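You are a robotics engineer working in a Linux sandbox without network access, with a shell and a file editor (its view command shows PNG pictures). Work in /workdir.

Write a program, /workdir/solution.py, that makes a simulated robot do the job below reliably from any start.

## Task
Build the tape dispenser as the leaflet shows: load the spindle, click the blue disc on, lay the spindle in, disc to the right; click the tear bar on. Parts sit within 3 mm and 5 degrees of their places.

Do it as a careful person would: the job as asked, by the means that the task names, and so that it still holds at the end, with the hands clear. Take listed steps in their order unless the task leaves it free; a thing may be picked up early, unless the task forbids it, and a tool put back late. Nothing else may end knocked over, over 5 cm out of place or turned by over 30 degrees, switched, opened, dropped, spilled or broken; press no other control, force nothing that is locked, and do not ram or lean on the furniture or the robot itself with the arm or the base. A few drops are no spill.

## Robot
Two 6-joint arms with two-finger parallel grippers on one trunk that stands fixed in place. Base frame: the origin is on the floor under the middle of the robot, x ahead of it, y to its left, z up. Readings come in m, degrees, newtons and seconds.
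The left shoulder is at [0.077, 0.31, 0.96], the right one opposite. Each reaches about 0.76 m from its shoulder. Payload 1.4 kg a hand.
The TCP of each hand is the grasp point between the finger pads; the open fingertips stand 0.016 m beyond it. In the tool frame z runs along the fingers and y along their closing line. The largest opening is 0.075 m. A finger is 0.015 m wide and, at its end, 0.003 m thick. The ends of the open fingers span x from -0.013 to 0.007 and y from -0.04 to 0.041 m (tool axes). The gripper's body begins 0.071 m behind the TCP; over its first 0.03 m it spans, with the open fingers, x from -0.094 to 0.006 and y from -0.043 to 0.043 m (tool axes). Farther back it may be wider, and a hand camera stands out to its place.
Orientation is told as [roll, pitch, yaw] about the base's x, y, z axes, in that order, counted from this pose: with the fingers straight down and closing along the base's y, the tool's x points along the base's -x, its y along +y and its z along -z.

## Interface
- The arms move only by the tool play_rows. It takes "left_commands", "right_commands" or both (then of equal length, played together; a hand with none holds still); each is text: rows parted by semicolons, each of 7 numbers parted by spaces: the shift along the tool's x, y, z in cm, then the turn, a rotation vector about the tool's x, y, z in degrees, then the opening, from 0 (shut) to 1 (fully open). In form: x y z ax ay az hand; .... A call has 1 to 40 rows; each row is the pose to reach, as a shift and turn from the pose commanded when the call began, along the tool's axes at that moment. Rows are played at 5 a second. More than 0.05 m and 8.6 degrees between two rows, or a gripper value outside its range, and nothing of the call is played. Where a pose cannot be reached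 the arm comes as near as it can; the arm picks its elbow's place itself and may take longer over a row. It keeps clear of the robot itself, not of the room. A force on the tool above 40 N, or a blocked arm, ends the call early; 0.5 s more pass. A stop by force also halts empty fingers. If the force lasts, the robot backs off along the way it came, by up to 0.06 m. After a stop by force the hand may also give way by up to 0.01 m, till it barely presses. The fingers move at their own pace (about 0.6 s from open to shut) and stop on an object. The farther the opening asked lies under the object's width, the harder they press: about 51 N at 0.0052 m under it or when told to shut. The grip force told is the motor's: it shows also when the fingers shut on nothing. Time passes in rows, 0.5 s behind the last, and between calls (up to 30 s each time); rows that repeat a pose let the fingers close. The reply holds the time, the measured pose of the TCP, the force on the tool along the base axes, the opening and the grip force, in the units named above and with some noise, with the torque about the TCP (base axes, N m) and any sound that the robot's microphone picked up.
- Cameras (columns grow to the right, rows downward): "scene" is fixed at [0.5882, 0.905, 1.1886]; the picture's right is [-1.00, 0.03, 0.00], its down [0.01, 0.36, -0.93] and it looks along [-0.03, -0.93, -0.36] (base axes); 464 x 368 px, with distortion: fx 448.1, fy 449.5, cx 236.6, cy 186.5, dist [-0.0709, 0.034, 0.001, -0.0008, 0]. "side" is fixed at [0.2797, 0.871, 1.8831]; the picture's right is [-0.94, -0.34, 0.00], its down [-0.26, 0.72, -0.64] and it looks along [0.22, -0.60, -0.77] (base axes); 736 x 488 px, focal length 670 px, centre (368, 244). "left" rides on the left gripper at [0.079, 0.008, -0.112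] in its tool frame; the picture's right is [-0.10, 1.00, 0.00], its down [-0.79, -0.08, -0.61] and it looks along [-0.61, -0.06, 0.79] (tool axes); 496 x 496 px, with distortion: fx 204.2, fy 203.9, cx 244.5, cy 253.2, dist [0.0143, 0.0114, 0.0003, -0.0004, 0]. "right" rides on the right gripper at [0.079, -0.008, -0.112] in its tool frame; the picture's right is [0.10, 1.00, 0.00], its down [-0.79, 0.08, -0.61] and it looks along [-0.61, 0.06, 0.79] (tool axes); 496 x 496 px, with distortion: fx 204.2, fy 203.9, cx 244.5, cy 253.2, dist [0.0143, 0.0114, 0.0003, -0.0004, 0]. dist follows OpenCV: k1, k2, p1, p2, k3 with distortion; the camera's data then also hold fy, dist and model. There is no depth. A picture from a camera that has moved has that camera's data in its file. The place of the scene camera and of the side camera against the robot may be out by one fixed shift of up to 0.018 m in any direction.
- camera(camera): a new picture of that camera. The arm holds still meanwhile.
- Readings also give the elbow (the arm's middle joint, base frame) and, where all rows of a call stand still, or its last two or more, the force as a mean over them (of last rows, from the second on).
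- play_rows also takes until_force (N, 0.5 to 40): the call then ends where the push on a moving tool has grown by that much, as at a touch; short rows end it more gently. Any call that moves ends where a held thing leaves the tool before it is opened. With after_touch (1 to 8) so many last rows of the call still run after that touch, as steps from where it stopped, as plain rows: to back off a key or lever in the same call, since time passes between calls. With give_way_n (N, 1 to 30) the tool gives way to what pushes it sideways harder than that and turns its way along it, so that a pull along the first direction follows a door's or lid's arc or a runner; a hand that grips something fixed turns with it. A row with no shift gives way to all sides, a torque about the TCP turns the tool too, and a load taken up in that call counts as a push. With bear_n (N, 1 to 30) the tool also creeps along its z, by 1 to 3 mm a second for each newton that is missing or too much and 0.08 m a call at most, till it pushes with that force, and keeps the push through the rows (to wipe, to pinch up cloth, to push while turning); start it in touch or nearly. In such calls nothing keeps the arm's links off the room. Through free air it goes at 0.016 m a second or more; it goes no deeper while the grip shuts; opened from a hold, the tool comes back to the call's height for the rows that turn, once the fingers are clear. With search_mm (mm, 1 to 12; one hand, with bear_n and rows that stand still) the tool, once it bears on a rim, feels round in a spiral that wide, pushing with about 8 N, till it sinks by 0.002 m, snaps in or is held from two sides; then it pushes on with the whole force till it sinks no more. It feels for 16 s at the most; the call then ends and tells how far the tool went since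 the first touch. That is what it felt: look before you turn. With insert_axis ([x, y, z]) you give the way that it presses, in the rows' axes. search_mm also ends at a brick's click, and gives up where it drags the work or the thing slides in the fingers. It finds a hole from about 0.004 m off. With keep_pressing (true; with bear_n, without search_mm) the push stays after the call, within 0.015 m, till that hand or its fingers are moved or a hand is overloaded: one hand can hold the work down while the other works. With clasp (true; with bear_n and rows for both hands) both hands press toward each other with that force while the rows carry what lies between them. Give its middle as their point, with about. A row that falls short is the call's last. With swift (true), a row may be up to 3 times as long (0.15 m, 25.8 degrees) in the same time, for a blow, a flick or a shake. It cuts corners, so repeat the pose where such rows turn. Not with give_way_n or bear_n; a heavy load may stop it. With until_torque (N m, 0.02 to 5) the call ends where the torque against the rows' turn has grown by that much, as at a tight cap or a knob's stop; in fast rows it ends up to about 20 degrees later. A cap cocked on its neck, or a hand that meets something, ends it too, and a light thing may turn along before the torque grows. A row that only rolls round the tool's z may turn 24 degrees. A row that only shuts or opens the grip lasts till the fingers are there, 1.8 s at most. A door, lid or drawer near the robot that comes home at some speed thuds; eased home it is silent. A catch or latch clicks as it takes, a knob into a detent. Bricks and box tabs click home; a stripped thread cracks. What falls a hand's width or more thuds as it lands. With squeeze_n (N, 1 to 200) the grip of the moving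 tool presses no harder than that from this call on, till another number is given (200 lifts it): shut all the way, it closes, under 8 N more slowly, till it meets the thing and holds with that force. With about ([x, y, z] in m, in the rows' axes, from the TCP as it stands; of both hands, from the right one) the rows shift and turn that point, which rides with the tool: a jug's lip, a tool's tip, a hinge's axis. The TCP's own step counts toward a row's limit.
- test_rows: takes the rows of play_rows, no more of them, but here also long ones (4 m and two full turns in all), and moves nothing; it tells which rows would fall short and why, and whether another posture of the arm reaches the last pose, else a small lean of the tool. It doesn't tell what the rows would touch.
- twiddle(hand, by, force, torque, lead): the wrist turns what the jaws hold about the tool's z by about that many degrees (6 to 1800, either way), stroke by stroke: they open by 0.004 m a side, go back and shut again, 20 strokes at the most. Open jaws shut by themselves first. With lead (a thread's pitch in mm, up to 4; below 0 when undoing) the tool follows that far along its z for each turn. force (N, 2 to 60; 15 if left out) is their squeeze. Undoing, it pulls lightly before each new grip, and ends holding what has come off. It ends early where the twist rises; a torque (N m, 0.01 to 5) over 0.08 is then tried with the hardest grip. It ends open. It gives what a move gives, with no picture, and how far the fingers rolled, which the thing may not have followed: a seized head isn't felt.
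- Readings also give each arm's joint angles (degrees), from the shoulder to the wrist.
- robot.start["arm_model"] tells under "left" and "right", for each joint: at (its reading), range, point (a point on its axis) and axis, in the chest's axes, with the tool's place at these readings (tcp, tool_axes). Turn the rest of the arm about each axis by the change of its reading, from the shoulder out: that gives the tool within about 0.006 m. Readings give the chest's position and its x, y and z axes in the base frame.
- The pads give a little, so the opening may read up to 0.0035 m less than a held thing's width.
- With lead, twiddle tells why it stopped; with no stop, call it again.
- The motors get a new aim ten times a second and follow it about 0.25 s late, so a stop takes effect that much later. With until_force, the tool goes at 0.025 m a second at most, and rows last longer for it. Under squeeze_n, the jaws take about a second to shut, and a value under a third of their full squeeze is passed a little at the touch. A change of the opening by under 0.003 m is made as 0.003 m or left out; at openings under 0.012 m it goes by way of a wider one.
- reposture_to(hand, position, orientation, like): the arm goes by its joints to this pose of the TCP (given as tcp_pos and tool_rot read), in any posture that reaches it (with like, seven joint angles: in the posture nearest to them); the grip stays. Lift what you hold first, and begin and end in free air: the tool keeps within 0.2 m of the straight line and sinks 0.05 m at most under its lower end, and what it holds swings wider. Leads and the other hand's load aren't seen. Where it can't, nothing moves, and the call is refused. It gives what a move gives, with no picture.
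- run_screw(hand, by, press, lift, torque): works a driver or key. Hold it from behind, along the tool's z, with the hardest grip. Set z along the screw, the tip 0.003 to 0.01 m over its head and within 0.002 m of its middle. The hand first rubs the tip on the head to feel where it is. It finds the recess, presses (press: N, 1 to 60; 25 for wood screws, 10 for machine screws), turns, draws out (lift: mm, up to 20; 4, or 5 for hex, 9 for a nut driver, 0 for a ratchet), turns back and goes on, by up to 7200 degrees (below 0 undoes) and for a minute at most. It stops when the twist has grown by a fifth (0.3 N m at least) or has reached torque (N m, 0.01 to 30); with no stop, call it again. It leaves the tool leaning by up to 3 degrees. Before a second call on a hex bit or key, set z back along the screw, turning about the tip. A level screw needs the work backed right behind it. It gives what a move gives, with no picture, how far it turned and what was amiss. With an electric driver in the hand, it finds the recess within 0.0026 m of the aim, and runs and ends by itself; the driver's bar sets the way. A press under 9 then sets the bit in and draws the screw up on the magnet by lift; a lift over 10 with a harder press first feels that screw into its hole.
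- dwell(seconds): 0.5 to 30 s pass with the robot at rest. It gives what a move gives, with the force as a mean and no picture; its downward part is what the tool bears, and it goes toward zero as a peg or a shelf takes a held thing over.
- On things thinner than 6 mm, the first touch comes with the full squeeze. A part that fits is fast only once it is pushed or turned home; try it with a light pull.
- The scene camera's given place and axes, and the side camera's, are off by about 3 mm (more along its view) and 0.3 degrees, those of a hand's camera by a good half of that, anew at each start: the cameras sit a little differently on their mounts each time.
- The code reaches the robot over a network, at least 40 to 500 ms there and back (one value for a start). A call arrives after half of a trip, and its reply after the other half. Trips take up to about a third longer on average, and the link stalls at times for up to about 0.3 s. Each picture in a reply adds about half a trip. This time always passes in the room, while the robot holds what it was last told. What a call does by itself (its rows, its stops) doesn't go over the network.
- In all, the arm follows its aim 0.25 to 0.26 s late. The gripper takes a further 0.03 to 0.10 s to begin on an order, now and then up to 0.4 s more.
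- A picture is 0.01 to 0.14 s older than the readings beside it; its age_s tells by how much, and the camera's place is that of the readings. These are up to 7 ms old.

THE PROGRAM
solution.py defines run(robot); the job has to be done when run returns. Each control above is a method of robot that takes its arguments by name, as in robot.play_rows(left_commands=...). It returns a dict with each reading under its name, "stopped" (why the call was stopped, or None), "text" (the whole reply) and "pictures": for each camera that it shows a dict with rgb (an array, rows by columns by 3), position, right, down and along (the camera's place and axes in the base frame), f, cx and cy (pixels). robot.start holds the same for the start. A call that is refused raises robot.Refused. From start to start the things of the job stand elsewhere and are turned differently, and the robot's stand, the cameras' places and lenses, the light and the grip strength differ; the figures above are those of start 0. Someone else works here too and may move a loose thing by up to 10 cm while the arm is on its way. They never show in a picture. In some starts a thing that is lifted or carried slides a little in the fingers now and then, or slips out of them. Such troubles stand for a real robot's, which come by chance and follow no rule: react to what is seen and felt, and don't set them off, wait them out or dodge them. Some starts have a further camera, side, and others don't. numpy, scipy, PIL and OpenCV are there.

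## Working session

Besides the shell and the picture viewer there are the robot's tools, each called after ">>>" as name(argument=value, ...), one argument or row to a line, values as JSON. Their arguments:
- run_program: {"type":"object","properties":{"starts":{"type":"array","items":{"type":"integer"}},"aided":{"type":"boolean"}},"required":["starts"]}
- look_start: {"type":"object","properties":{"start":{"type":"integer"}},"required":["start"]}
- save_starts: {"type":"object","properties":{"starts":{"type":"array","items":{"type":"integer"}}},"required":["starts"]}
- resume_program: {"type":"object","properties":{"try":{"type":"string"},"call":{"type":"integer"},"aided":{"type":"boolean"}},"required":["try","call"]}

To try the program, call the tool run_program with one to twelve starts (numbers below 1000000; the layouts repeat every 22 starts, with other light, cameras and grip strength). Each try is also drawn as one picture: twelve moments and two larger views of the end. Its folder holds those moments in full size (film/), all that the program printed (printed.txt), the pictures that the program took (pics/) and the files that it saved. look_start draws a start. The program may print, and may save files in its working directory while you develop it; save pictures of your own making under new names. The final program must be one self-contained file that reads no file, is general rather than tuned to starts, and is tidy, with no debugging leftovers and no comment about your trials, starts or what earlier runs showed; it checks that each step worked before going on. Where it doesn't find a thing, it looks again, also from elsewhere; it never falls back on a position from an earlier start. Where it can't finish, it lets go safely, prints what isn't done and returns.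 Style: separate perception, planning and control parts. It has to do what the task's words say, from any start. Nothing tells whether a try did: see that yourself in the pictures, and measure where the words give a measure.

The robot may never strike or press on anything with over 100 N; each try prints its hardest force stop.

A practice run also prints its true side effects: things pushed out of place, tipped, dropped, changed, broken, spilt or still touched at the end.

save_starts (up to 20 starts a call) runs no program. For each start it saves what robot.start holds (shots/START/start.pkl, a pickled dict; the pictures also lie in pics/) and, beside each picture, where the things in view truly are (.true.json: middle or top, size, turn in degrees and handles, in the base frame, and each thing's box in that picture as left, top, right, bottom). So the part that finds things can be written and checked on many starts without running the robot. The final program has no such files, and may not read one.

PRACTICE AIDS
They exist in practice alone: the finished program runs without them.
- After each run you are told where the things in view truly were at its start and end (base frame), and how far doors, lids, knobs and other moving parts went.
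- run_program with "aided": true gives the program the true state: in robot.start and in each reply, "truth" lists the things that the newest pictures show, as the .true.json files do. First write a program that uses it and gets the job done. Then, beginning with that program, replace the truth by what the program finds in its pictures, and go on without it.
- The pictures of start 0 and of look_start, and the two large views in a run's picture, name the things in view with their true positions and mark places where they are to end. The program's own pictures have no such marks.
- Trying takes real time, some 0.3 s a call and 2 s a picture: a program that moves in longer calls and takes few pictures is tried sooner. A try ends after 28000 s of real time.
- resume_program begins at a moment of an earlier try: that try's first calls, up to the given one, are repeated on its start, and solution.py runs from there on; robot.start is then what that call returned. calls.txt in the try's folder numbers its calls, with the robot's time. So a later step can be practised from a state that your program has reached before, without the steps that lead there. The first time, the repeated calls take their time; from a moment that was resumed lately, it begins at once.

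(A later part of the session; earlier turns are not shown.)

```bash
cd /workdir; cat src/e_finder.py src/f_planning.py
```

```text
WORK_AREA = (0.17, 0.68), (-0.56, 0.56)


class Guesser:
    """Suggests poses on the table for one kind of thing from the colours in a picture."""

    def __init__(self, view, table, kind, fixture, others):
        self.view, self.table, self.kind, self.fixture = view, table, kind, fixture
        own = view.colours[..., kind.colours].max(-1)
        ground = view.colours[..., [CLOTH] if fixture else [CLOTH, WOOD, GREEN]].max(-1)
        # 1 for the kind's colour, -1 for what it would lie on, a little under 0 for other known things
        self.evidence = np.where(view.render(others) | view.beyond, -0.01, own - ground).astype("f4")

    def spots(self, count):
        """Where the kind's colour gathers in a patch of about its size."""
        view, kind, radius = self.view, self.kind, self.kind.shape.radius
        spots = np.stack(np.meshgrid(*(np.arange(*span, radius / 6) for span in WORK_AREA), [0]), -1).reshape(-1, 3)
        spokes = turn(Z, np.arange(0, 360, 22.5))[:, :3, 0]

        def share(mask, *radii):
            ring = np.concatenate([spokes * radius * r for r in radii]) + apply(kind.rests[0], kind.shape.middle)
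            pixels = view.project(apply(self.table, spots[:, None] + ring))
            return (view.lookup(cv2.GaussianBlur(mask.astype("f4"), (0, 0), 1.5), pixels) * view.shows(pixels)).mean(1)

        score = share(self.evidence > 0.3, 0.15, 0.35, 0.5, 0.65) * share(self.evidence < 0, 1.1, 1.3, 1.6) ** 4
        for _ in range(count):
            if score.max() > 0.01:
                yield (best := spots[score.argmax()])
                score[np.linalg.norm(spots - best, axis=1) < 1.2 * radius] = 0

    def match(self, T):
        """Slides the silhouette of the kind at pose T over the evidence. Gives the best score and its pose."""
        view, table, shape = self.view, self.table, self.kind.shape
        outline = view.project(apply(table @ T, self.kind.outline))
        low, high = np.maximum(outline.min(0), -100), np.minimum(outline.max(0), view.size + 100)
        if (high - low).min() < 3:
            return 0, T
        step = np.sqrt(np.prod(high - low)) / 32
        gap = int(2 / step)
        border, slide = gap + 3, 24
        counts = ((high - low) / step).astype(int) + 2 * (border + slide) + 2
        grid = np.stack(np.meshgrid(*map(np.arange, counts)), -1) * step + low - (border + slide) * step
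        inner = grid[slide:-slide, slide:-slide]
        covered = view.cast([(shape, table @ T)], view.rays(inner.reshape(-1, 2)))[2] >= 0
        covered = covered.reshape(inner.shape[:2]).astype("f4")
        surround = np.subtract(*(cv2.dilate(covered, np.ones((2 * width + 1,) * 2)) for width in (border, gap)))
        patch = cv2.remap(self.evidence, grid.astype("f4"), None, cv2.INTER_LINEAR)
        scores = cv2.matchTemplate(patch, covered, cv2.TM_CCORR) / (covered.sum() + 1)
        scores -= 0.8 * cv2.matchTemplate(np.maximum(patch + 0.3, 0), surround, cv2.TM_CCORR) / (surround.sum() + 1)
        offset = (np.array(np.unravel_index(scores.argmax(), scores.shape))[::-1] - slide) * step
        middle, eye = apply(T, shape.middle[None]), inverse(table)[:3, 3]
        ray = view.rays(view.project(apply(table, middle)) + offset)[0] @ table[:3, :3]
        return scores.max(), pose(p=eye + ray * (middle[0, 2] - eye[2]) / min(ray[2], -0.05) - middle[0]) @ T

    def poses(self, spot):
        """The resting poses near a spot whose silhouettes fit best."""
        kind, rated, best = self.kind, [], []
        for rest in kind.rests:
            span = 360 / len(kind.symmetry) if abs(rest[2, 2]) > 0.99 else 360
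            turns = pose(p=spot + (not self.fixture) * BOARD_TOP * MM * Z) @ turn(Z, np.arange(0, span, 15)) @ rest
            rough = sorted(map(self.match, turns), key=lambda item: -item[0])
            rated += [self.match(T) for _, T in rough[:12 if self.fixture else 4]]
        rated.sort(key=lambda item: -item[0])
        for score, T in rated:
            inside = all(low < x < high for x, (low, high) in zip(T[:2, 3], WORK_AREA))
            if inside and score > max(0.1, 0.6 * rated[0][0]) and not any(self.alike(T, other) for other in best):
                best.append(T)
        return best[:4]

    def alike(self, a, b):
        gap = twist_of(inverse(a) @ b @ self.kind.symmetry)
        near = np.linalg.norm(gap[:, :3], axis=1) < max(0.02, self.kind.shape.radius / 3)
        return (near & (np.linalg.norm(gap[:, 3:], axis=1) < 25 * DEG)).any()


class Look:
    """Brings the scene up to date with one picture: follows known things and finds missing or moved ones."""

    ENOUGH_POINTS, DOUBTFUL = 20, 0.33

    def __init__(self, scene, picture, side):
        scene.read_arm(side, camera_pose(picture) @ inverse(scene.mounts[side]))
        self.scene, self.view = scene, View(picture, side, scene)
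        self.fit, self.seen, self.missed = Fit(scene, self.view), set(), set()
        self.fingers = scene.opening[side] > FULL_OPENING - MM

    def update(self, wanted):
        """Afterwards, seen and missed hold the things that were and weren't where the scene has them."""
        scene, fit, start = self.scene, self.fit, self.fit.save()
        self.align(scene.known())
        doubtful = [name for name in scene.known() if self.doubted(name)]
        if doubtful:
            fit.restore(start)
            self.align([name for name in scene.known() if name not in doubtful])
        for name in sorted(doubtful, key=lambda name: len(scene.ancestors(name))):
            if self.doubted(name) and not self.follow(name) and not (name in wanted and self.relocate(name)):
                self.missed.add(name)
        for name in KINDS:
            if name in wanted and name not in scene.found:
                self.relocate(name)
        if "tear bar" in set(wanted) & scene.found - self.missed and scene.nodes["tear bar"].parent == "table":
            self.find_blade()
        fit.drop(self.missed)
        fit.run([name for name in scene.known() if name not in self.missed], 2, self.fingers)
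        fit.commit()
        self.seen = {name for name, edges in fit.matched.items() if len(edges.points) >= self.ENOUGH_POINTS}
        return self

    def align(self, names):
        def vague(name):
            T = self.scene.relative(name, self.view.camera)
            blur = np.sqrt(np.trace(self.scene.uncertainty(name, self.view.camera)[:3, :3])) / np.linalg.norm(T[:3, 3])
            return blur > 0.025 and self.view.shows(self.view.project(T[:3, 3]))

        self.fit.run(names, 0 if any(map(vague, names)) else 1, self.fingers)

    def doubted(self, name):
        support = self.fit.support([name])
        return len(support) >= self.ENOUGH_POINTS and support.mean() < self.DOUBTFUL

    def sure(self, name):
        """Grey and black things need more proof than coloured ones, since much else looks like them."""
        support = self.fit.support([name])
        needed = 0.5 if name in FIXTURES or KINDS[name].colours[0] in (BLACK, GREY, CREAM) else 0.38
        return len(support) >= self.ENOUGH_POINTS and support.sum() > needed * (len(support) + 5)

    def merit(self, name):
        return np.sum(self.fit.support(self.scene.riders(name), creases=True) - 0.3)

    def slack(self, name, T, shift_mm, turn_degrees):
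        """How far a thing at pose T may be off. The boards and the base stay flat on the table."""
        if name not in FIXTURES:
            return spread(shift_mm, turn_degrees)
        return np.kron(np.eye(2), np.abs(T[:3, :3].T)) @ spread((shift_mm, shift_mm, 0.2), (0.05, 0.05, turn_degrees))

    def follow(self, name):
        """Tries whether the thing has only shifted a little."""
        scene, fit, before = self.scene, self.fit, self.fit.save()
        for stage, size in ((1, 5), (0, 15)):
            scene.loosen(name, self.slack(name, scene.pose(name), size, size))
            fit.run(scene.riders(name), stage)
            if self.sure(name):
                return True
            fit.restore(before)
        return False

    def relocate(self, name):
        """Tries the thing wherever the colours suggest and keeps the best sure pose."""
        scene, fit, before, fixture = self.scene, self.fit, self.fit.save(), name in FIXTURES
        group = [name] + scene.riders(name)
        others = [body for other, body in fit.bodies().items() if other not in group and (fixture or other not in FIXTURES)]
        guesser = Guesser(self.view, scene.relative("table", self.view.camera), KINDS[name], fixture, others)
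        fit.drop(group)
        fresh, best = fit.save(), (0, before)
        for spot in guesser.spots(2 if fixture else 4):
            for T in guesser.poses(spot):
                fit.restore(fresh)
                fit.put(name, "table", T, self.slack(name, T, 20, 6))
                if name == "plate board":
                    self.fill_holder()
                fit.run(scene.riders(name), 0 if fixture else 1)
                if self.sure(name) and not self.taken(name) and (merit := self.merit(name)) > best[0]:
                    best = merit, fit.save()
        fit.restore(best[1])
        return best[1] is not before

    def taken(self, name):
        """Whether the thing would stand in the air, or in the place of another."""
        scene, T = self.scene, self.scene.relative(name, "table")
        middle = apply(T, KINDS[name].shape.middle)
        rivals = [other for other in scene.known() if other != name and (other in FIXTURES) == (name in FIXTURES)
                  and scene.nodes[other].parent == "table"]
        gaps = [np.linalg.norm(apply(scene.relative(other, "table"), KINDS[other].shape.middle) - middle) for other in rivals]
        return abs(apply(T, KINDS[name].outline)[:, 2].min() - 0.012) > 0.035 or min(gaps, default=1) < 0.012

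    def fill_holder(self):
        for name, side in zip(PLATES, (1, -1)):
            if name not in self.scene.found:
                self.fit.put(name, "plate board", shift(HOLDER_X * MM, side * HOLDER_Y * MM, BOARD_TOP * MM), spread(0.5, 1))

    def glint(self):
        """How much brighter the tear bar is where its blade should be. A hidden blade counts a little."""
        bodies = self.fit.bodies()
        corners = self.view.project(apply(bodies["tear bar"][1], KINDS["tear bar"].outline))
        grid = np.stack(np.meshgrid(*np.linspace(corners.min(0), corners.max(0), 60).T), -1).reshape(-1, 2)
        _, colours, owners = self.view.cast(list(bodies.values()), self.view.rays(grid))
        own = (owners == list(bodies).index("tear bar")) & self.view.shows(grid)
        light = np.log(self.view.lookup(self.view.rgb, grid).min(1).clip(0) + 6)
        blade, body = light[own & (colours == STEEL)], light[own & (colours == BLACK)]
        return blade.mean() - np.percentile(body, 70) if len(blade) > 0.03 * len(body) > 0 else 0.15

    def find_blade(self):
        """The bar's outline is nearly the same on each long side, so the blade has to tell how it lies."""
        scene, fit, name = self.scene, self.fit, "tear bar"
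        if len(fit.support([name])) < self.ENOUGH_POINTS or self.glint() > 0.25:
            return
        start, centre = fit.save(), shift(z=BAR_TOP / 2 * MM)
        best, now = (self.glint() + 0.06, start), scene.nodes[name].local @ centre
        level = pose(frame(now[:3, 1], Z, (1, 2)), now[:3, 3])
        for T in level @ turn(Y, [0, 90, -90]) @ inverse(centre):
            fit.restore(start)
            fit.put(name, "table", T, spread(4, (6, 2.5, 6)))
            fit.run([name])
            if self.sure(name) and (glint := self.glint()) > best[0]:
                best = glint, fit.save()
        fit.restore(best[1])


# ======================================================================================
# Planning
# ======================================================================================

Grip = namedtuple("Grip", "tool width opening cost")
# A thing enters its seat from above by depth; the fingers can take it only to within short of its place.
Seat = namedtuple("Seat", "parent local depth short", defaults=[0])
Transfer = namedtuple("Transfer", "cost side grip")

STAND_OFF, LIFT, HOVER = 0.055, 0.05, 0.025


def grips(anchor, closing, approach, reach, width, gap, pitches=range(-60, 61, 10), cost=0.0):
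    """Grips on a point of a thing (mm), pitched about the closing line. The fingers end that far beyond the point."""
    family = []
    for way, pitch in product((1, -1), pitches):
        along = FINGER_TIP - (reach - 7 * abs(np.sin(pitch * DEG))) / np.cos(pitch * DEG)
        tool = pose(frame(approach, way * closing, (2, 1)), np.array(anchor) * MM) @ turn(Y, pitch) @ shift(-MM, 0, -along * MM)
        family.append(Grip(tool, width * MM, min((width + 2 * gap) * MM, FULL_OPENING), cost + (pitch / 35) ** 2))
    return family


ROLL_GRIPS = grips((43.2, 0, 6), X, -Z, 6, 10.5, 9)
PLATE_GRIPS = grips((0, 0, 58), Y, -Z, 14, 8, 9) + grips((13, 0, 78), Y, -Z, 14, 8, 9, range(-55, 56, 10), cost=1)
GRIPS = {
    "first plate": PLATE_GRIPS,
    "second plate": PLATE_GRIPS,
    "spindle": grips((0, 0, 127), Y, -Z, 10, PIN, 16),
    "red roll": ROLL_GRIPS,
    "yellow roll": ROLL_GRIPS,
    "spacer": grips((42, 0, 3), X, -Z, 4.5, 8, 9),
    "disc": grips((0, 0, 10), Y, -Z, 5, 42, 9),
    "tear bar": grips((0, 0, 9), X, -Z, 6.5, 18, 10) + grips((0, 0, 7.5), Y, -Z, 6, 70, 3, cost=2),
    "reel": grips((0, 0, 133), Y, -Z, 8, PIN, 16, (-60, -50, -40, -30, 30, 40, 50, 60)),
}

RINGS = ("red roll", "spacer", "yellow roll")


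def ring_seat(foot, height, gripped):
    depth = DRUM_TOP - foot
    return Seat("spindle", shift(z=(foot + height / 2) * MM), depth * MM, (depth - height + gripped + 1) * MM)


SEATS = {
    "red roll": ring_seat(FLANGE_TOP, 24, 12),
    "spacer": ring_seat(FLANGE_TOP + 24, 10, 6.5),
    "yellow roll": ring_seat(FLANGE_TOP + 34, 24, 12),
    "left slot": Seat("base", shift(SLOT_X * MM, SLOT_Y * MM, SLOT_FLOOR * MM), (BASE_TOP - SLOT_FLOOR) * MM),
    "right slot": Seat("base", shift(SLOT_X * MM, -SLOT_Y * MM, SLOT_FLOOR * MM), (BASE_TOP - SLOT_FLOOR) * MM),
    "socket": Seat("roll board", shift(*np.multiply(SOCKET, MM), (SOCKET_TOP - KEY_DEPTH - KEY_FOOT) * MM), 35 * MM),
    "boss": Seat("spindle", shift(z=DRUM_TOP * MM), (SPINDLE_TOP - DRUM_TOP) * MM),
    "notches": Seat("base", shift(SLOT_X * MM, 0, (SLOT_FLOOR + NOTCH_FLOOR + PIN / 2) * MM) @ turn(X, 90)
                    @ shift(z=-(KEY_FOOT + BOSS_TOP) / 2 * MM), (PLATE_TOP - NOTCH_FLOOR + 15) * MM),
    "ridge": Seat("base", shift(POST_X * MM, 0, POST_TOP * MM), (RIDGE_TOP - POST_TOP) * MM),
}


class Planner:
    """Chooses grips and paths that the arms can reach and that keep clear of the things and the room."""

    # The robot's platform and the other arm, where it is parked.
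    ROBOT = {side: Shape().box(-70, 0, 420, 1000, 0, 925, GREY).box(150, -SIGN[side] * 480, 330, 240, 1000, 1400, GREY)
             for side in SIDES}

    def __init__(self, scene):
        self.scene = scene

    def gaps(self, side, angles, opening, load=(), ignore=()):
        """For each obstacle, the least room left to the arm and to what it carries at any of these joint angles."""
        scene = self.scene
        spheres = [hand_spheres(opening)]
        spheres += [np.insert(apply(scene.relative(name, side), KINDS[name].outline[::2]), 3, MM, 1) for name in load]
        spheres = np.concatenate(spheres)
        joints = scene.kinematics[side].chain(angles)[1]
        forearm = joints[:, 3:4] + np.linspace(0, 0.6, 4)[:, None] * (joints[:, 2:3] - joints[:, 3:4])
        points = np.concatenate([apply(scene.hand_at(side, angles), spheres[:, :3]), forearm], 1).reshape(-1, 3)
        radii = np.tile(np.r_[spheres[:, 3], [0.045] * 4], len(angles))
        height = points[:, 2] - scene.pose("table")[2, 3]
        back = max((apply(scene.pose(name), KINDS[name].outline)[:, 0].max() for name in scene.known()), default=0.55)
        gaps = {"table": (height - radii).min(), "leaflet": (back + 0.025 + 0.27 * height - points[:, 0] - radii).min()}
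        bodies = {name: (KINDS[name].shape, scene.pose(name)) for name in scene.known() if name not in (*load, *ignore)}
        for name, (shape, T) in (bodies | {"robot": (self.ROBOT[side], pose())}).items():
            local = apply(inverse(T), points)
            near = np.maximum(shape.low - local, local - shape.high).max(-1) - radii < 0.03
            gaps[name] = (shape.distance(local[near]) - radii[near]).min(initial=0.03)
        return gaps

    def strain(self, side, angles):
        """How awkward a series of postures is; infinite out of reach."""
        margin = self.scene.kinematics[side].margin(angles).min(-1)
        wrist = np.mean((angles[..., 4] / DEG / 50) ** 2 + (angles[..., 5] / DEG / 110) ** 2, -1)
        return np.where(margin > 3, (np.maximum(22 - margin, 0) / 10) ** 2 + wrist, np.inf)

    def stance(self, side, tools, opening, rise, work, ignore=()):
        """The cost and the number of the best of these tool poses, each with its way in and its way up.

        The fingers may come close to the work; from all else the arm had better keep a distance.
        """
        ways = np.stack([tools @ shift(z=-back) for back in (0, 0.01, 0.025, STAND_OFF)] + [shift(z=rise) @ tools], 1)
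        angles = self.scene.angles_for(side, ways)
        strains, best = self.strain(side, angles), (np.inf, 0)
        for k in np.argsort(strains):
            if strains[k] >= best[0]:
                break
            gaps = self.gaps(side, angles[k], opening, ignore=ignore)
            crowding = sum(max(1 - gap / (0.004 if name in work else 0.015), 0) ** 2 for name, gap in gaps.items())
            if min(gaps.values()) > 0:
                best = min(best, (strains[k] + 3 * crowding, k))
        return best

    def placing(self, side, name, tool, width, seat):
        """The cost and the pose of the best way to hold the thing in its seat, with the tool placed so on it."""
        poses = seat.local @ KINDS[name].symmetry
        cost, k = self.stance(side, shift(z=seat.short) @ self.scene.pose(seat.parent) @ poses @ tool, width + 0.008,
                              seat.depth - seat.short + HOVER, [seat.parent], self.scene.riders(name))
        return cost, poses[k]

    def picking(self, side, name, grip):
        """The cost of the best way to take the thing with this grip, and the tool's place on the thing."""
        tools = KINDS[name].symmetry @ grip.tool
        cost, k = self.stance(side, self.scene.pose(name) @ tools, grip.opening, LIFT, self.scene.riders(name))
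        return cost, tools[k]

    def transfer(self, name, family, seat, sides=SIDES):
        """The best arm and grip to bring the thing into its seat, or None."""
        best = Transfer(np.inf, None, None)
        for grip, side in product(sorted(family, key=lambda grip: grip.cost), sides):
            cost = grip.cost
            if cost < best.cost:
                more, tool = self.picking(side, name, grip)
                cost += more
            if cost < best.cost:
                cost += self.placing(side, name, grip.tool, grip.width, seat)[0]
            if cost < best.cost:
                best = Transfer(cost, side, grip._replace(tool=tool))
        return best if best.side else None

    def raised(self, side, angles, level):
        """The posture with the tool at that height or above, drawn in toward the shoulder where reach demands."""
        kinematics = self.scene.kinematics[side]
        T = kinematics.forward(angles)
        if T[2, 3] >= level:
            return angles
        inward = unit((kinematics.root - T[:3, 3]) * (1, 1, 0))
        options = kinematics.solve(pose(p=(level - T[2, 3]) * Z + np.outer(np.arange(0, 0.15, 0.01), inward)) @ T)
        return options[np.minimum(kinematics.margin(options), 3).argmax()]

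    def route(self, side, start, goal, opening, load=()):
        """Joint angles to pass through: up as far as needed, across, and down."""
        kinematics, best = self.scene.kinematics[side], (-np.inf, None)
        ends = self.gaps(side, np.array([start, goal]), opening, load)
        for level in np.arange(0.78, 1.12, 0.03):
            corners = np.array([start, self.raised(side, start, level), self.raised(side, goal, level), goal])
            path = np.concatenate([np.linspace(a, b, 2 + int(np.abs(b - a).max() / DEG / 3)) for a, b in zip(corners, corners[1:])])
            if kinematics.margin(corners[1:3]).min() >= min(0, kinematics.margin(corners[::3]).min()):
                gaps = self.gaps(side, path, opening, load)
                shortfall = min(gap - min(ends[name] - 2 * MM, 0.02) for name, gap in gaps.items())
                if shortfall > best[0]:
                    best = shortfall, corners
                if shortfall >= 0:
                    break
        return best[1]
```

```bash
cd /workdir; cat src/g_arm.py src/h_hands.py; for f in build.sh last.sh harness.py e2.py e3.py show.py ed.py dl.py; do echo "#### $f"; cat dev/$f; done
```

```text
# ======================================================================================
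# Control
# ======================================================================================

class Setback(Exception):
    """A step didn't go as planned; the job takes stock and tries again."""


class Arm:
    """Moves one arm by its joints, allowing for their friction and their softness."""

    STIFFNESS = np.array([250, 320, 400, 15, 17, 15])  # N m per radian
    # How far each joint rests behind its command after turning backward, and forward. Refined while working.
    LAG = np.array([[-0.1, -0.35, 0.0, -0.5, -0.55, -0.55], [0.1, 0.1, 0.55, 0.55, 0.55, 0.8]]) * DEG
    ROW_SHIFT, ROW_TURN, ROWS_PER_CALL = 0.04, 6 * DEG, 26

    def __init__(self, robot, scene, side):
        self.robot, self.scene, self.side, self.kinematics = robot, scene, side, scene.kinematics[side]
        self.take(robot.start)
        self.command, self.command_known = self.angles, False
        self.opening, self.lag, self.preload = FULL_OPENING, self.LAG.copy(), np.zeros(6)

    @property
    def pose(self):
        return self.scene.pose(self.side)

    def take(self, reply):
        self.reading = read_pose(reply, self.side)
        self.angles = self.kinematics.solve(self.reading)
        self.force = np.array(reply.get(self.side + "_mean force", reply[self.side + "_contact_force"]))
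        self.width = self.scene.opening[self.side] = reply[self.side + "_opening"]
        self.scene.read_arm(self.side, self.reading)

    def synchronise(self):
        """Rows count from the commanded pose, which a stop leaves unknown. This sets it anew, in free air."""
        if not self.command_known:
            position, command = self.reading[:3, 3], self.angles
            orientation = Rotation.from_matrix(self.reading[:3, :3] @ DOWN).as_euler("xyz", degrees=True)
            try:
                self.take(self.robot.reposture_to(hand=self.side, position=position.tolist(), orientation=orientation.tolist()))
            except self.robot.Refused:
                return
            self.command, self.command_known = command, True

    def play(self, commands, **options):
        for first in range(0, len(commands), self.ROWS_PER_CALL):
            part = np.array(commands[first:first + self.ROWS_PER_CALL])
            twists = twist_of(inverse(self.kinematics.forward(self.command)) @ self.kinematics.forward(part))
            rows = np.c_[twists[:, :3] * 100, twists[:, 3:] / DEG, np.full(len(part), self.opening / FULL_OPENING)]
            text = ";".join(" ".join(f"{value:.4f}" for value in row) for row in rows)
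            reply = self.robot.play_rows(**{self.side + "_commands": text}, **options)
            self.take(reply)
            self.command = part[-1]
            if reply["stopped"]:
                self.command, self.command_known, self.preload = self.angles, False, np.zeros(6)
                raise Setback(f"the {self.side} arm stopped: {reply['stopped']}")
        return reply

    def timed(self, corners, pace):
        """One set of joint angles per row along the corners, starting and ending gently."""
        fine = np.concatenate([np.linspace(a, b, 20, endpoint=False) for a, b in zip(corners, corners[1:])] + [corners[-1:]])
        poses = self.kinematics.forward(fine)
        steps = twist_of(inverse(poses[:-1]) @ poses[1:])
        shifts, turns = np.linalg.norm(steps[:, :3], axis=1), np.linalg.norm(steps[:, 3:], axis=1)
        way = np.r_[0, np.cumsum(np.maximum(shifts / self.ROW_SHIFT, turns / self.ROW_TURN) + 1e-9)]
        time = np.linspace(0, 1, 3 + int(1.5 * way[-1] / pace))
        return np.stack([np.interp(way[-1] * time**2 * (3 - 2 * time), way, joint) for joint in fine.T], 1)

    def move(self, corners, pace=1.0, push=None):
        """Goes through these joint angles, and ends pushing with that force (base axes) if one is given."""
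        path, preload = self.timed(np.array([self.angles, *corners]), pace), np.zeros(6)
        if push is not None:
            preload = push @ self.kinematics.jacobian(path[-1], self.kinematics.forward(path[-1])[:3, 3])[:3] / self.STIFFNESS
        rows = max(len(path), 2 + int(np.abs(preload - self.preload).max() / (1.5 * DEG)))
        path = np.stack([np.interp(np.linspace(0, len(path) - 1, rows), np.arange(len(path)), joint) for joint in path.T], 1)
        offset, commands = self.command - self.angles - self.preload, []
        for before, angles, extra in zip(path, path[1:], np.linspace(self.preload, preload, rows)[1:]):
            offset = np.clip(offset + 8 * (angles - before), *self.lag)
            commands.append(angles + offset + extra)
        self.preload = preload
        self.play(commands + commands[-1:] * 2)
        return np.isclose(offset, self.lag)

    def glide(self, corners, pace=1.0):
        """A move through free air; where it ends tells more about the joints' lag."""
        in_use = self.move(corners, pace)
        error = np.clip(corners[-1] - self.angles, -DEG, DEG)
        self.lag = np.clip(self.lag + (0.25 + 0.35 * in_use) * error * in_use.any(0), -3 * DEG, 3 * DEG)
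        self.lag.sort(0)

    def line(self, tool):
        """Joint angles along the straight way to a pose."""
        step = twist_of(inverse(self.pose) @ tool)
        angles = self.scene.angles_for(self.side, self.pose @ pose_of(np.linspace(0, step, 5)[1:]))
        if self.kinematics.margin(angles).min() < -8:
            raise Setback(f"out of the {self.side} arm's reach")
        return angles

    def miss(self, tool):
        """How far the hand is from a pose, in base axes: its shift and its turn."""
        return (twist_of(inverse(self.pose) @ tool).reshape(2, 3) @ self.pose[:3, :3].T).ravel()

    def settle(self, tool, within=(1.5 * MM, 2.5 * MM), tries=4, pace=0.4):
        """Goes straight to a pose and corrects till it is met, sideways and in height."""
        for _ in range(tries):
            self.glide(self.line(tool), pace)
            miss = self.miss(tool)
            if np.linalg.norm(miss[:2]) < within[0] and abs(miss[2]) < within[1] and np.linalg.norm(miss[3:]) < DEG:
                break

    def grip(self, opening):
        self.opening = opening
        self.play([self.command] * 5)


class Hands:
    """The skills of both arms: looking, picking up, carrying, fitting and letting go."""

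    # Places of the left hand, as x, y, z, pitch and inward yaw; the right hand's are mirrored.
    PARK = (0.24, 0.45, 1.05, -20, 25)
    LOOKOUTS = ((0.26, 0.22, 1.07, -25, 0), (0.40, 0.12, 1.02, -12, 10), (0.42, 0.30, 1.01, -10, -10), (0.25, 0.26, 1.0, 0, 0))

    def __init__(self, robot):
        self.robot, self.scene = robot, Scene(robot.start)
        self.planner = Planner(self.scene)
        self.arms = {side: Arm(robot, self.scene, side) for side in SIDES}

    def look(self, arm, *wanted):
        for name in self.held(arm)[:1]:
            self.scene.loosen(name, spread(0.4, 0.7))
        picture = self.robot.camera(camera=arm.side)["pictures"][arm.side]
        return Look(self.scene, picture, arm.side).update(wanted)

    def held(self, arm):
        return sorted(self.scene.riders(arm.side), key=lambda name: len(self.scene.ancestors(name)))

    def travel(self, arm, goal):
        """Takes the arm to these joint angles, round all that is in the way."""
        arm.synchronise()
        arm.glide(self.planner.route(arm.side, arm.angles, goal, arm.width, self.held(arm))[1:])

    def station(self, arm, place):
        x, y, z, pitch, yaw = place
        goal = arm.kinematics.solve(tool_pose((x, SIGN[arm.side] * y, z), (0, pitch, -SIGN[arm.side] * yaw)))
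        if np.abs(goal - arm.angles).max() > 3 * DEG:
            self.travel(arm, goal)

    def use(self, side):
        """Parks the other arm and gives this one."""
        self.station(self.arms[SIDES[side == "left"]], self.PARK)
        return self.arms[side]

    def survey(self, *wanted):
        """Looks from one place after another till all these things have been seen."""
        missing = set(wanted)
        for place, side in product(self.LOOKOUTS, SIDES):
            arm = self.use(side)
            self.station(arm, place)
            missing -= self.look(arm, *missing).seen
            if not missing and place is not self.LOOKOUTS[0]:
                return
        raise Setback("can't see the " + ", ".join(sorted(missing)))

    def pick(self, name, plan):
        scene, grip, arm = self.scene, plan.grip, self.use(plan.side)
        arm.opening = FULL_OPENING
        self.travel(arm, scene.angles_for(arm.side, scene.pose(name) @ grip.tool @ shift(z=-STAND_OFF)))
        for back, opening in ((0.022, grip.opening), (0, grip.opening)):
            before = scene.pose(name) @ grip.tool
            if name not in self.look(arm, name).seen:
                raise Setback(f"the {name} isn't where it was")
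            tool = scene.pose(name) @ grip.tool
            moved = twist_of(inverse(before) @ tool)
            if np.linalg.norm(moved[:3]) > 0.015 or np.linalg.norm(moved[3:]) > 15 * DEG:
                raise Setback(f"the {name} has moved")
            arm.opening = opening
            if not back:
                arm.settle(tool @ shift(z=-0.022), tries=1)
            arm.settle(tool @ shift(z=-back), tries=3 if not back else 1, pace=0.25)
        arm.grip(0)
        if not -3.5 * MM < arm.width - grip.width < 2.5 * MM:
            raise Setback(f"the fingers didn't close on the {name}")
        scene.loosen(name, spread(1.5, 2))
        scene.attach(name, arm.side)
        rows = (adjoint(inverse(grip.tool)) @ scene.sensitivity(name, arm.side))[1::2]
        scene.constrain(rows, -twist_of(scene.relative(name, arm.side) @ grip.tool)[1::2], spread(0.3, 0.8)[1::2])
        self.look(arm)
        arm.move(arm.line(shift(z=LIFT) @ arm.pose), pace=0.3)
        self.look(arm)
        return arm

    def hover(self, arm, name, seat):
        """Brings the held thing over its seat. Gives the pose in the seat that it is headed for."""
        scene = self.scene
        cost, goal = self.planner.placing(arm.side, name, scene.relative(arm.side, name), arm.width, seat)

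        def tool(height):
            return shift(z=height) @ scene.pose(seat.parent) @ goal @ scene.relative(arm.side, name)

        self.travel(arm, scene.angles_for(arm.side, tool(seat.depth + HOVER)))
        self.look(arm, seat.parent)
        arm.settle(tool(seat.depth + 0.008), tries=2)
        self.look(arm, seat.parent)
        return goal
#### build.sh
#!/bin/bash
cd /workdir; cat src/*.py ${1:+dev/harness.py dev/$1} > solution.py; python -m py_compile solution.py
#### last.sh
#!/bin/bash
cd /workdir; R=$(ls -d runs/${1}* | tail -1); echo $R; cat $R/printed.txt; cat $R/dev.txt
#### harness.py


# ---- development harness ----
import pickle as _pickle, time as _time, traceback as _tb, os as _os, sys as _sys, io as _io
np.set_printoptions(precision=1, suppress=True, linewidth=200)
_U = np.array([1000] * 3 + [1 / DEG] * 3)
_LOG = open('dev.txt', 'w')
def say(*a): print(*a, file=_LOG, flush=True)
class Recorder:
    def __init__(s, robot, first=0):
        s._r = robot; s.start = robot.start; s.Refused = robot.Refused; s.n = first; s.truth = {}; s.last = None
    def __getattr__(s, name):
        f = getattr(s._r, name)
        def call(**kw):
            s.n += 1
            try: rep = f(**kw)
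            except s.Refused as e:
                say(s.n, name, 'REFUSED', e); raise
            s.last = rep
            if name == 'camera': s.truth = rep.get('truth') or {}
            else:
                extra = {k: v for k, v in rep.items() if not k.startswith(('left', 'right', 'chest', 'text', 'truth', 'pictures', 'time_s')) and v}
                if extra: say('   !', s.n, extra)
            return rep
        return call
_CLASSES = {}
class _P(_pickle.Pickler):
    def persistent_id(s, o):
        if isinstance(o, Recorder): return 'robot'
        if isinstance(o, type) and globals().get(o.__name__) is o and o.__module__ == Scene.__module__: return 'class ' + o.__name__
    def reducer_override(s, o):
        if not isinstance(o, (type, Recorder)) and globals().get(type(o).__name__) is type(o) and type(o).__module__ == Scene.__module__:
            if isinstance(o, tuple): return type(o), tuple(o)
            import copyreg; return copyreg._reconstructor, (type(o), object, None), dict(vars(o))
        return NotImplemented
def dump(o, name):
    with open(name, 'wb') as f: _P(f).dump(o)
def load(name, robot=None):
    class Un(_pickle.Unpickler):
        def persistent_load(s, i): return robot if i == 'robot' else globals()[i[6:]]
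    return Un(open(name, 'rb')).load()
def checkpoint(H, tag, **more):
    dump((H, more), 'ck_%03d.pkl' % H.robot.n); say('CHECKPOINT', H.robot.n, tag)
_look = Hands.look
def _dev_look(self, arm, *wanted):
    _os.makedirs('looks', exist_ok=True); before = _io.BytesIO(); _P(before).dump(self.scene); t = _time.time()
    L = _look(self, arm, *wanted); n = self.robot.n
    dump((before.getvalue(), self.robot.last['pictures'][arm.side], arm.side, wanted, self.scene, self.robot.truth), 'looks/%03d.pkl' % n)
    sup = {m: L.fit.support([m]) for m in (*wanted, *self.held(arm)) if m in self.scene.found} if len(wanted) < 4 else {}
    say('%3d look %s %.1fs' % (n, arm.side[0], _time.time() - t), ' '.join('%s %d/%.2f' % (m, len(v), v.mean() if len(v) else 0) for m, v in sup.items()), 'MISSED %s' % L.missed if L.missed else '',
        *['| in hand %s' % (twist_of(self.scene.relative(m, arm.side))[:3] * 1000) for m in self.held(arm)[:1]])
    return L
Hands.look = _dev_look
_move = Arm.move
def _dev_move(self, corners, *a, **k):
    try: return _move(self, corners, *a, **k)
    finally:
        say('%3d move %s' % (self.robot.n, self.side[0]), 'at', self.pose[:3, 3] * 1000, 'miss', self.miss(self.scene.hand_at(self.side, corners[-1])) * _U, 'F', self.force, 'w %.1f' % (self.width * 1000))
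Arm.move = _dev_move
def off(H, name, parent, goal):
    sc = H.scene; T = sc.relative(name, parent); G = sc.pose(parent)
    d = twist_of(inverse(goal) @ T); R = goal[:3, :3]; sd = np.sqrt(np.diag(sc.uncertainty(name, parent)))
    return 'off %s sd %s' % (np.r_[R @ d[:3], R @ d[3:]] * _U, sd * _U)
def true(H, word): return [(t['centre'], t['yaw'], t['tilt']) for t in (H.robot.truth['things'] if isinstance(H.robot.truth, dict) and H.robot.truth else H.robot.truth) if t['name'] == word]
def resume(robot, run, n):
    import glob
    robot = Recorder(robot, n); H, more = load(glob.glob('/workdir/runs/%s*/ck_%03d.pkl' % (run, n))[0], robot); return H, more
def brief(rep): return ' / '.join(l for l in rep['text'].split('\n') if not l.startswith(('left', 'right', 'chest', 'truth')))[:600]
#### e2.py
def run(robot):
    robot = Recorder(robot); H = Hands(robot)
    try:
        H.survey(*KINDS); checkpoint(H, 'survey')
        name, seat = 'first plate', SEATS['left slot']
        plan = H.planner.transfer(name, GRIPS[name], seat); arm = H.pick(name, plan)
        goal = H.hover(arm, name, seat); say(off(H, name, seat.parent, goal)); checkpoint(H, 'hover', goal=goal, side=arm.side)
        for k in range(4):
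            tool = shift(z=seat.depth + 0.003) @ H.scene.pose(seat.parent) @ goal @ H.scene.relative(arm.side, name)
            arm.settle(tool, within=(0.5 * MM, MM)); H.look(arm); say(off(H, name, seat.parent, goal))
        checkpoint(H, 'low', goal=goal, side=arm.side)
    except Exception: _tb.print_exc()
#### e3.py
def run(robot):
    H, m = resume(robot, '010', 26); arm = H.arms[m['side']]; goal = m['goal']; name = 'first plate'; seat = SEATS['left slot']; sc = H.scene
    Arm.move = _move
    try:
        def tool(x, y, h): return sc.pose('base') @ shift(x * MM, y * MM, h * MM) @ goal @ sc.relative(arm.side, name)
        for x, y in [(0, 0), (-2, 0), (-2, -1), (-2, -2), (-2, -3), (-2, -4), (-2, 1), (-2, 2), (-2, 3), (-4, -1), (-6, -1), (1, -1), (3, -1)]:
            arm.settle(tool(x, y, 30), within=(0.8 * MM, 2 * MM)); a = off(H, name, 'base', goal)[:35]
            arm.move(arm.line(tool(x, y, 15)), pace=0.1); say((x, y), a, '->', off(H, name, 'base', goal)[:36], arm.force)
            arm.move(arm.line(tool(x, y, 32)), pace=0.3)
        H.look(arm); say(off(H, name, 'base', goal), true(H, 'side plate'), true(H, 'dispenser base'))
    except Exception: _tb.print_exc()
#### show.py
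# show.py RUN half scale cols n1 n2 ...   (n with r = raw, n@name = centred on thing)
from dl import *
R=rundir(sys.argv[1]); half=int(sys.argv[2]); s=float(sys.argv[3]); cols=int(sys.argv[4]); ims=[]
for a in sys.argv[5:]:
    a,_,at=a.partition('@'); raw=a.endswith('r'); n=int(a.rstrip('r'))
    before,p,side,wanted,sc,tr=load(f'{R}/looks/{n:03d}.pkl'); v=View(p,side,sc); fit=Fit(sc,v)
    if at: nm=[k for k in KINDS if at in k][0]; c=v.project(apply(sc.relative(nm,v.camera),KINDS[nm].shape.middle))
    else: c=v.project(apply(sc.relative(side,v.camera),np.array([0,0,0.04])))
    x,y=np.clip(c-half,0,496-2*half).astype(int); box=(x,y,x+2*half,y+2*half)
    ims.append(label(np.clip(crop(v.rgb,box,s)*1.2,0,255).astype('u1'),a) if raw else overlay(fit,box,s,a,1.2))
save('a',grid(ims,cols))
#### ed.py
import glob
def sub(f,a,b,n=1):
    p=glob.glob('/workdir/src/'+f+'*')[0]; s=open(p).read(); assert a in s,a; assert n==0 or s.count(a)==n,(s.count(a),a); open(p,'w').write(s.replace(a,b))
def between(f,a,b,new):
    p=glob.glob('/workdir/src/'+f+'*')[0]; s=open(p).read(); i=s.index(a); j=s.index(b,i+1) if b else len(s); open(p,'w').write(s[:i]+new+s[j:])
#### dl.py
import sys, glob, pickle, types, time
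sys.path.insert(0,'/workdir')
import lib
from lib import save, grid, label, crop
exec(compile(''.join(open(f).read() for f in sorted(glob.glob('/workdir/src/*.py'))),'/workdir/v/all.py','exec'))
open('/workdir/v/all.py','w').write(''.join(open(f).read() for f in sorted(glob.glob('/workdir/src/*.py'))))
np.set_printoptions(precision=2,suppress=True,linewidth=200)
U=np.array([1000]*3+[1/DEG]*3)
def survey(i): return pickle.load(open(glob.glob(f'/workdir/runs/00[78]_start{i}/log.pkl')[0],'rb'))
def pics(L): return [list(r['pictures'].items())[0] for n,k,r in L if n=='camera']
TN={'dispenser base':('base',.0485),'side plate board':('plate board',.012),'tape roll board':('roll board',.022),'side plate':('plate',.0465),'blue end disc':('disc',.007),'red tape roll':('red roll',0),'yellow tape roll':('yellow roll',0),'spacer ring':('spacer',0),'tape spindle':('spindle',.0695),'tear bar':('tear bar',.0075)}
def true_poses(tr):
    out={}
    for t in tr:
        if t['name'] in TN:
            n,h=TN[t['name']]
            if n=='plate': n='second plate' if 'first plate' in out else 'first plate'
            R=turn(Z,t['yaw']+90)
            if n=='tear bar' and t['tilt']>60: R=R@turn(Y,90)
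            T=pose(p=t['centre'])@R@shift(z=-h)
            if n in FIXTURES: T[2,3]=0.75
            out[n]=(T,t['tilt'])
    return out
def overlay(fit,box=None,s=1,text='',gain=1):
    v=fit.view; box=box or (0,0,*v.size); im=np.clip(crop(v.rgb,box,s)*gain,0,255).astype('u1'); B=fit.bodies()
    for e in [fit.edges(n,B,True) for n in B if n in KINDS]+([fit.finger_edges()] if fit.scene.opening[v.side]>0.074 else []):
        for p,a,b in zip((e.pixels-box[:2]+.5)*s-.5,e.behind,e.ahead):
            cv2.circle(im,tuple(np.round(p*8).astype(int)),4 if s<2 else 7,(0,255,255) if a!=b else (255,0,255),-1,cv2.LINE_AA,3)
    return label(im,text)
def set_arm(sc,side,p): sc.read_arm(side,camera_pose(p)@inverse(sc.mounts[side]))
new_scene=Scene
import io
def load(f):
    class Un(pickle.Unpickler):
        def persistent_load(s,i): return None if i=='robot' else globals()[i[6:]]
    return Un(io.BytesIO(f) if isinstance(f,bytes) else open(f,'rb')).load()
def rundir(r): return sorted(glob.glob(f'/workdir/runs/{r}*'))[-1] if r!='.' else sorted(glob.glob('/workdir/runs/*'))[-1]
```

View /workdir/start0/pics/000_side.png

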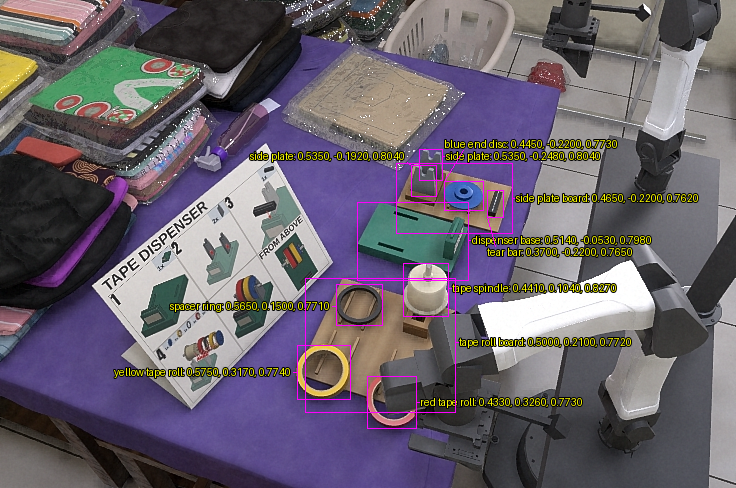

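```bash
cd /workdir; dev/last.sh 010 | cut -c1-200 | tail -60; ls runs/010_start3 runs/010_start3/looks; cat shots/3/pics/000_side.true.json | head -c 2500
```

```text
runs/010_start3
  2 move r at [ 237.7 -448.8 1047.9] miss [ 2.3 -1.2  2.1 -0.4 -0.5 -0. ] F [ 2.1 -0.9  1.4] w 75.0
  4 move l at [ 259.4  219.7 1069.2] miss [ 0.6  0.3  0.8 -0.5 -0.4  0.4] F [ 0.9 -1.6  0.9] w 75.0
  5 look l 4.3s  
  6 move l at [ 241.5  450.1 1049.8] miss [ 1.  -1.4  0.4 -0.  -0.1 -0.1] F [-0.9 -2.6 -2.5] w 75.0
  7 move r at [ 258.8 -220.8 1068.4] miss [ 1.2  0.8  1.6 -0.1  0.2  0.2] F [ 1.3 -0.2  2.1] w 75.0
  8 look r 2.2s tear bar 32/0.70 
  9 move r at [ 236.4 -454.6 1042.9] miss [-1.8  1.7  0.3 -0.3  0.1 -0.1] F [-0.4  1.5 -2. ] w 75.0
 10 move l at [ 398.7  120.2 1019.7] miss [-0.3 -0.4 -1.3  0.4  0.1 -0.2] F [-3.9  2.5 -2. ] w 75.0
 11 look l 1.5s  
CHECKPOINT 11 survey
 12 move l at [ 239.   447.4 1050.1] miss [ 0.8  1.9 -0.1 -0.1 -0.2 -0.2] F [1.8 1.2 1.5] w 75.0
 13 move r at [ 407.5 -141.1  868.5] miss [-0.4 -1.2 -3.3 -0.2  0.2  0.1] F [-0.5 -0.3  2.1] w 75.0
 14 look r 1.4s first plate 79/0.86 
 15 move r at [ 422.4 -137.3  838.3] miss [ 0.5 -1.4 -0.3 -0.3  0.2 -0. ] F [-1.   0.2  2. ] w 26.0
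 16 look r 1.3s first plate 90/0.83 
 17 move r at [ 424.7 -138.9  838.3] miss [-1.6 -0.1 -0.2  0.2  0.2  0. ] F [-2.9 -1.3 -0.2] w 26.0
 18 move r at [ 432.6 -139.   818.3] miss [ 1.4 -0.1  0.7  0.4 -0.3  0.1] F [-3.7 -1.4  1.4] w 26.0
 20 look r 1.7s first plate 41/0.80  | in hand [28.9  0.4 54.2]
 21 move r at [ 430.6 -139.   865.7] miss [ 2.1  0.2  2.9  0.1 -0.3 -0.1] F [ 0.6 -0.3 -3.2] w 7.0
 22 look r 1.6s first plate 58/0.85  | in hand [26.4  0.3 53.9]
 23 move r at [439.5  87.1 864.2] miss [ 1.5  0.  -0.6 -0.3 -0.2  0. ] F [-5.  -6.3 -1. ] w 7.0
 24 look r 1.5s base 175/0.85 first plate 58/0.50  | in hand [26.2  0.1 53.4]
 25 move r at [442.3  84.8 846.6] miss [-0.3  0.8 -0.6 -0.   0.2  0.1] F [-0.6 -0.9  1.4] w 7.0
 26 look r 1.5s base 203/0.85 first plate 58/0.48  | in hand [26.3  0.3 53.3]
off [-0.5 -0.5 30.8  0.1  0.  -0.1] sd [0.9 0.6 1.3 0.3 1.  1.2]
CHECKPOINT 26 hover
 27 move r at [440.6  85.8 841.3] miss [-0.6  0.4 -0.5 -0.1  0.1  0. ] F [-0.2 -0.4  1.6] w 7.0
 28 move r at [440.1  87.1 840.4] miss [-0.1 -0.9  0.4  0.1  0.1  0. ] F [-3.4 -4.4  0.1] w 7.0
 29 move r at [441.2  86.7 841. ] miss [-1.2 -0.5 -0.1 -0.1  0.1  0. ] F [-0.4 -0.2 -0. ] w 7.0
 30 move r at [439.5  85.9 839.8] miss [ 0.5  0.3  1.  -0.1 -0.1 -0.1] F [3.8 4.2 0.5] w 7.0
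 31 look r 1.6s first plate 58/0.49  | in hand [26.   0.4 53.3]
off [-0.9  0.4 23.2  0.1  0.   0.2] sd [0.9 0.7 1.3 0.3 0.9 1.3]
 32 move r at [438.7  86.4 840.4] miss [ 0.5  0.   0.4  0.1 -0.  -0.2] F [-3.6 -4.8 -0.3] w 7.0
 33 move r at [440.   86.  840.9] miss [-0.8  0.4 -0.2 -0.   0.   0.3] F [-1.9 -2.9 -0.2] w 7.0
 34 move r at [441.1  89.1 843.5] miss [-1.8 -2.7 -2.8 -0.4  0.4 -0.2] F [-4.1 -5.2 -0.4] w 7.0
 35 move r at [438.7  85.3 839.2] miss [ 0.5  1.1  1.5  0.2 -0.2  0. ] F [2.4 2.9 0.1] w 7.0
 36 look r 1.4s first plate 58/0.44  | in hand [26.   0.5 53.3]
off [-2.4  0.3 23.1  0.1  0.3  0.1] sd [0.9 0.7 1.3 0.3 0.9 1.4]
 37 move r at [437.9  85.9 840.2] miss [ 0.9  0.7  0.6  0.1 -0.3 -0.1] F [-3.9 -4.6 -0.7] w 7.0
 38 move r at [439.4  87.4 841. ] miss [-0.5 -0.8 -0.2 -0.2  0.  -0.1] F [-4.8 -6.  -0.6] w 7.0
 39 move r at [437.9  86.5 839.6] miss [ 1.   0.1  1.1  0.  -0.2 -0.1] F [ 1.5  2.2 -0.4] w 7.0
 40 move r at [439.1  85.3 841.7] miss [-0.2  1.3 -0.9  0.2 -0.   0.3] F [-2.9 -3.7 -1.9] w 7.0
 41 look r 1.7s first plate 60/0.50  | in hand [26.2  0.6 53.3]
off [-1.2 -0.6 26.2 -0.1 -0.1 -0. ] sd [0.9 0.7 1.3 0.3 1.  1.4]
 42 move r at [437.9  86.3 841.2] miss [ 1.1  0.5 -0.3 -0.2 -0.1 -0.1] F [-0.9 -1.1  1. ] w 7.0
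 43 move r at [438.6  86.  839. ] miss [ 0.3  0.7  1.8  0.1 -0.2 -0.1] F [-1.1 -0.9  0.2] w 7.0
 44 move r at [439.4  87.  842.4] miss [-0.5 -0.3 -1.5  0.1  0.2 -0. ] F [-0.8 -1.  -1.4] w 7.0
 45 move r at [439.4  87.6 840.2] miss [-0.4 -0.8  0.6 -0.3  0.1  0. ] F [-2.1 -2.1 -1.2] w 7.0
 46 look r 1.4s first plate 60/0.54  | in hand [26.3  0.6 53.3]
off [ 0.2  0.9 24.6 -0.   0.1  0.2] sd [0.9 0.8 1.3 0.3 0.8 1.5]
CHECKPOINT 46 low
runs/010_start3:
calls.txt
ck_011.pkl
ck_026.pkl
ck_046.pkl
dev.txt
film
film.png
looks
pics
printed.txt
solution.py

runs/010_start3/looks:
005.pkl
008.pkl
011.pkl
014.pkl
016.pkl
020.pkl
022.pkl
024.pkl
026.pkl
031.pkl
036.pkl
041.pkl
046.pkl
{"time_s": 0.0, "things": [{"name": "dispenser base", "centre": [0.426, 0.026, 0.798], "size": [0.132, 0.21, 0.097], "yaw": -69.0, "tilt": 0, "foot_top_z": [0.75, 0.847], "box": [220, 178, 344, 315]}, {"name": "side plate", "centre": [0.435, -0.142, 0.804], "size": [0.008, 0.056, 0.093], "yaw": -90.0, "tilt": 0, "foot_top_z": [0.758, 0.851], "box": [201, 163, 234, 208]}, {"name": "side plate", "centre": [0.435, -0.198, 0.804], "size": [0.008, 0.056, 0.093], "yaw": -90.0, "tilt": 0, "foot_top_z": [0.758, 0.851], "box": [182, 147, 216, 192]}, {"name": "tape spindle", "centre": [0.34, 0.2, 0.827], "size": [0.09, 0.09, 0.139], "yaw": -90.0, "tilt": 0, "foot_top_z": [0.758, 0.897], "box": [364, 230, 419, 293]}, {"name": "red tape roll", "centre": [0.333, 0.392, 0.772], "size": [0.097, 0.097, 0.024], "yaw": 26.0, "tilt": 12, "foot_top_z": [0.748, 0.796], "box": [452, 315, 517, 379]}, {"name": "yellow tape roll", "centre": [0.465, 0.32, 0.778], "size": [0.097, 0.097, 0.024], "yaw": -90.0, "tilt": 0, "foot_top_z": [0.766, 0.79], "box": [361, 340, 426, 407]}, {"name": "spacer ring", "centre": [0.465, 0.2, 0.771],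 "size": [0.092, 0.092, 0.01], "yaw": -90.0, "tilt": 0, "foot_top_z": [0.766, 0.776], "box": [309, 298, 367, 353]}, {"name": "blue end disc", "centre": [0.345, -0.17, 0.773], "size": [0.09, 0.09, 0.014], "yaw": -90.0, "tilt": 0, "foot_top_z": [0.766, 0.78], "box": [226, 150, 273, 185]}, {"name": "tear bar", "centre": [0.259, -0.242, 0.765], "size": [0.07, 0.018, 0.015], "yaw": -107.0, "tilt": 0, "foot_top_z": [0.758, 0.773], "box": [250, 114, 271, 142]}, {"name": "side plate board", "centre": [0.365, -0.17, 0.762], "size": [0.15, 0.24, 0.024], "yaw": -90.0, "tilt": 0, "foot_top_z": [0.75, 0.774], "box": [169, 128, 314, 235]}, {"name": "tape roll board", "centre": [0.4, 0.26, 0.772], "size": [0.24, 0.25, 0.044], "yaw": -90.0, "tilt": 0, "foot_top_z": [0.75, 0.793], "box": [286, 258, 492, 434]}, {"name": "tape dispenser leaflet", "centre": [0.721, 0.177, 0.883], "size": [0.42, 0.193, 0.265], "yaw": -84.0, "tilt": 0, "foot_top_z": [0.75, 1.015], "box": [0, 292, 355, 488]}]}
```

```bash
cd /workdir/dev; export OMP_NUM_THREADS=1 OPENBLAS_NUM_THREADS=1; python show.py 010 55 5 3 22r@first 26r@first 46r@first 22@first 26@first 46@first; cat ../runs/011_start3/dev.txt | cut -c1-400 | tail -12; tail -20 ../runs/011_start3/solution.py | cut -c1-260
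```

```text
   ! 27 {'the right tool went since the first touch': [-0.001, 0.0014, -0.003]}
time_s: 78.2 / the right tool went since the first touch: [-0.001, 0.0014, -0.003] [-3.8 -2.6  9.3] off [-1.3 -2.3  6.9 -1.8  2.8  0.1] sd [1.2 0.9 1.5 0.3 1.  1.2]
 28 look r 2.4s first plate 42/0.54  | in hand [26.2  0.5 53.3]
off [-2.9 -0.2  8.6 -1.6  2.9 -0.1] sd [1.  0.7 1.3 0.4 1.1 1.3] [([0.443, 0.086, 0.81], -69.0, 4), ([0.435, -0.198, 0.804], -90.0, 0)] [([0.426, 0.026, 0.798], -69.0, 0)]
    try: return _move(self, corners, *a, **k)
    finally:
        say('%3d move %s' % (self.robot.n, self.side[0]), 'at', self.pose[:3, 3] * 1000, 'miss', self.miss(self.scene.hand_at(self.side, corners[-1])) * _U, 'F', self.force, 'w %.1f' % (self.width * 1000))
Arm.move = _dev_move
def off(H, name, parent, goal):
    sc = H.scene; T = sc.relative(name, parent); G = sc.pose(parent)
    d = twist_of(inverse(goal) @ T); R = goal[:3, :3]; sd = np.sqrt(np.diag(sc.uncertainty(name, parent)))
    return 'off %s sd %s' % (np.r_[R @ d[:3], R @ d[3:]] * _U, sd * _U)
def true(H, word): return [(t['centre'], t['yaw'], t['tilt']) for t in (H.robot.truth['things'] if isinstance(H.robot.truth, dict) and H.robot.truth else H.robot.truth) if t['name'] == word]
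def resume(robot, run, n):
    import glob
    robot = Recorder(robot, n); H, more = load(glob.glob('/workdir/runs/%s*/ck_%03d.pkl' % (run, n))[0], robot); return H, more
def brief(rep): return ' / '.join(l for l in rep['text'].split('\n') if not l.startswith(('left', 'right', 'chest', 'truth')))[:600]
def run(robot):
    H, m = resume(robot, '010', 26); arm = H.arms[m['side']]; goal = m['goal']; name = 'first plate'; seat = SEATS['left slot']
    try:
        axis = arm.kinematics.forward(arm.command)[:3, :3].T @ arm.reading[:3, :3] @ arm.pose[:3, :3].T @ -Z
        rep = arm.play([arm.command] * 3, bear_n=15, search_mm=5, insert_axis=axis.tolist()); say(brief(rep), arm.force, off(H, name, 'base', goal))
        H.look(arm); say(off(H, name, 'base', goal), true(H, 'side plate'), true(H, 'dispenser base'))
    except Exception: _tb.print_exc()
```

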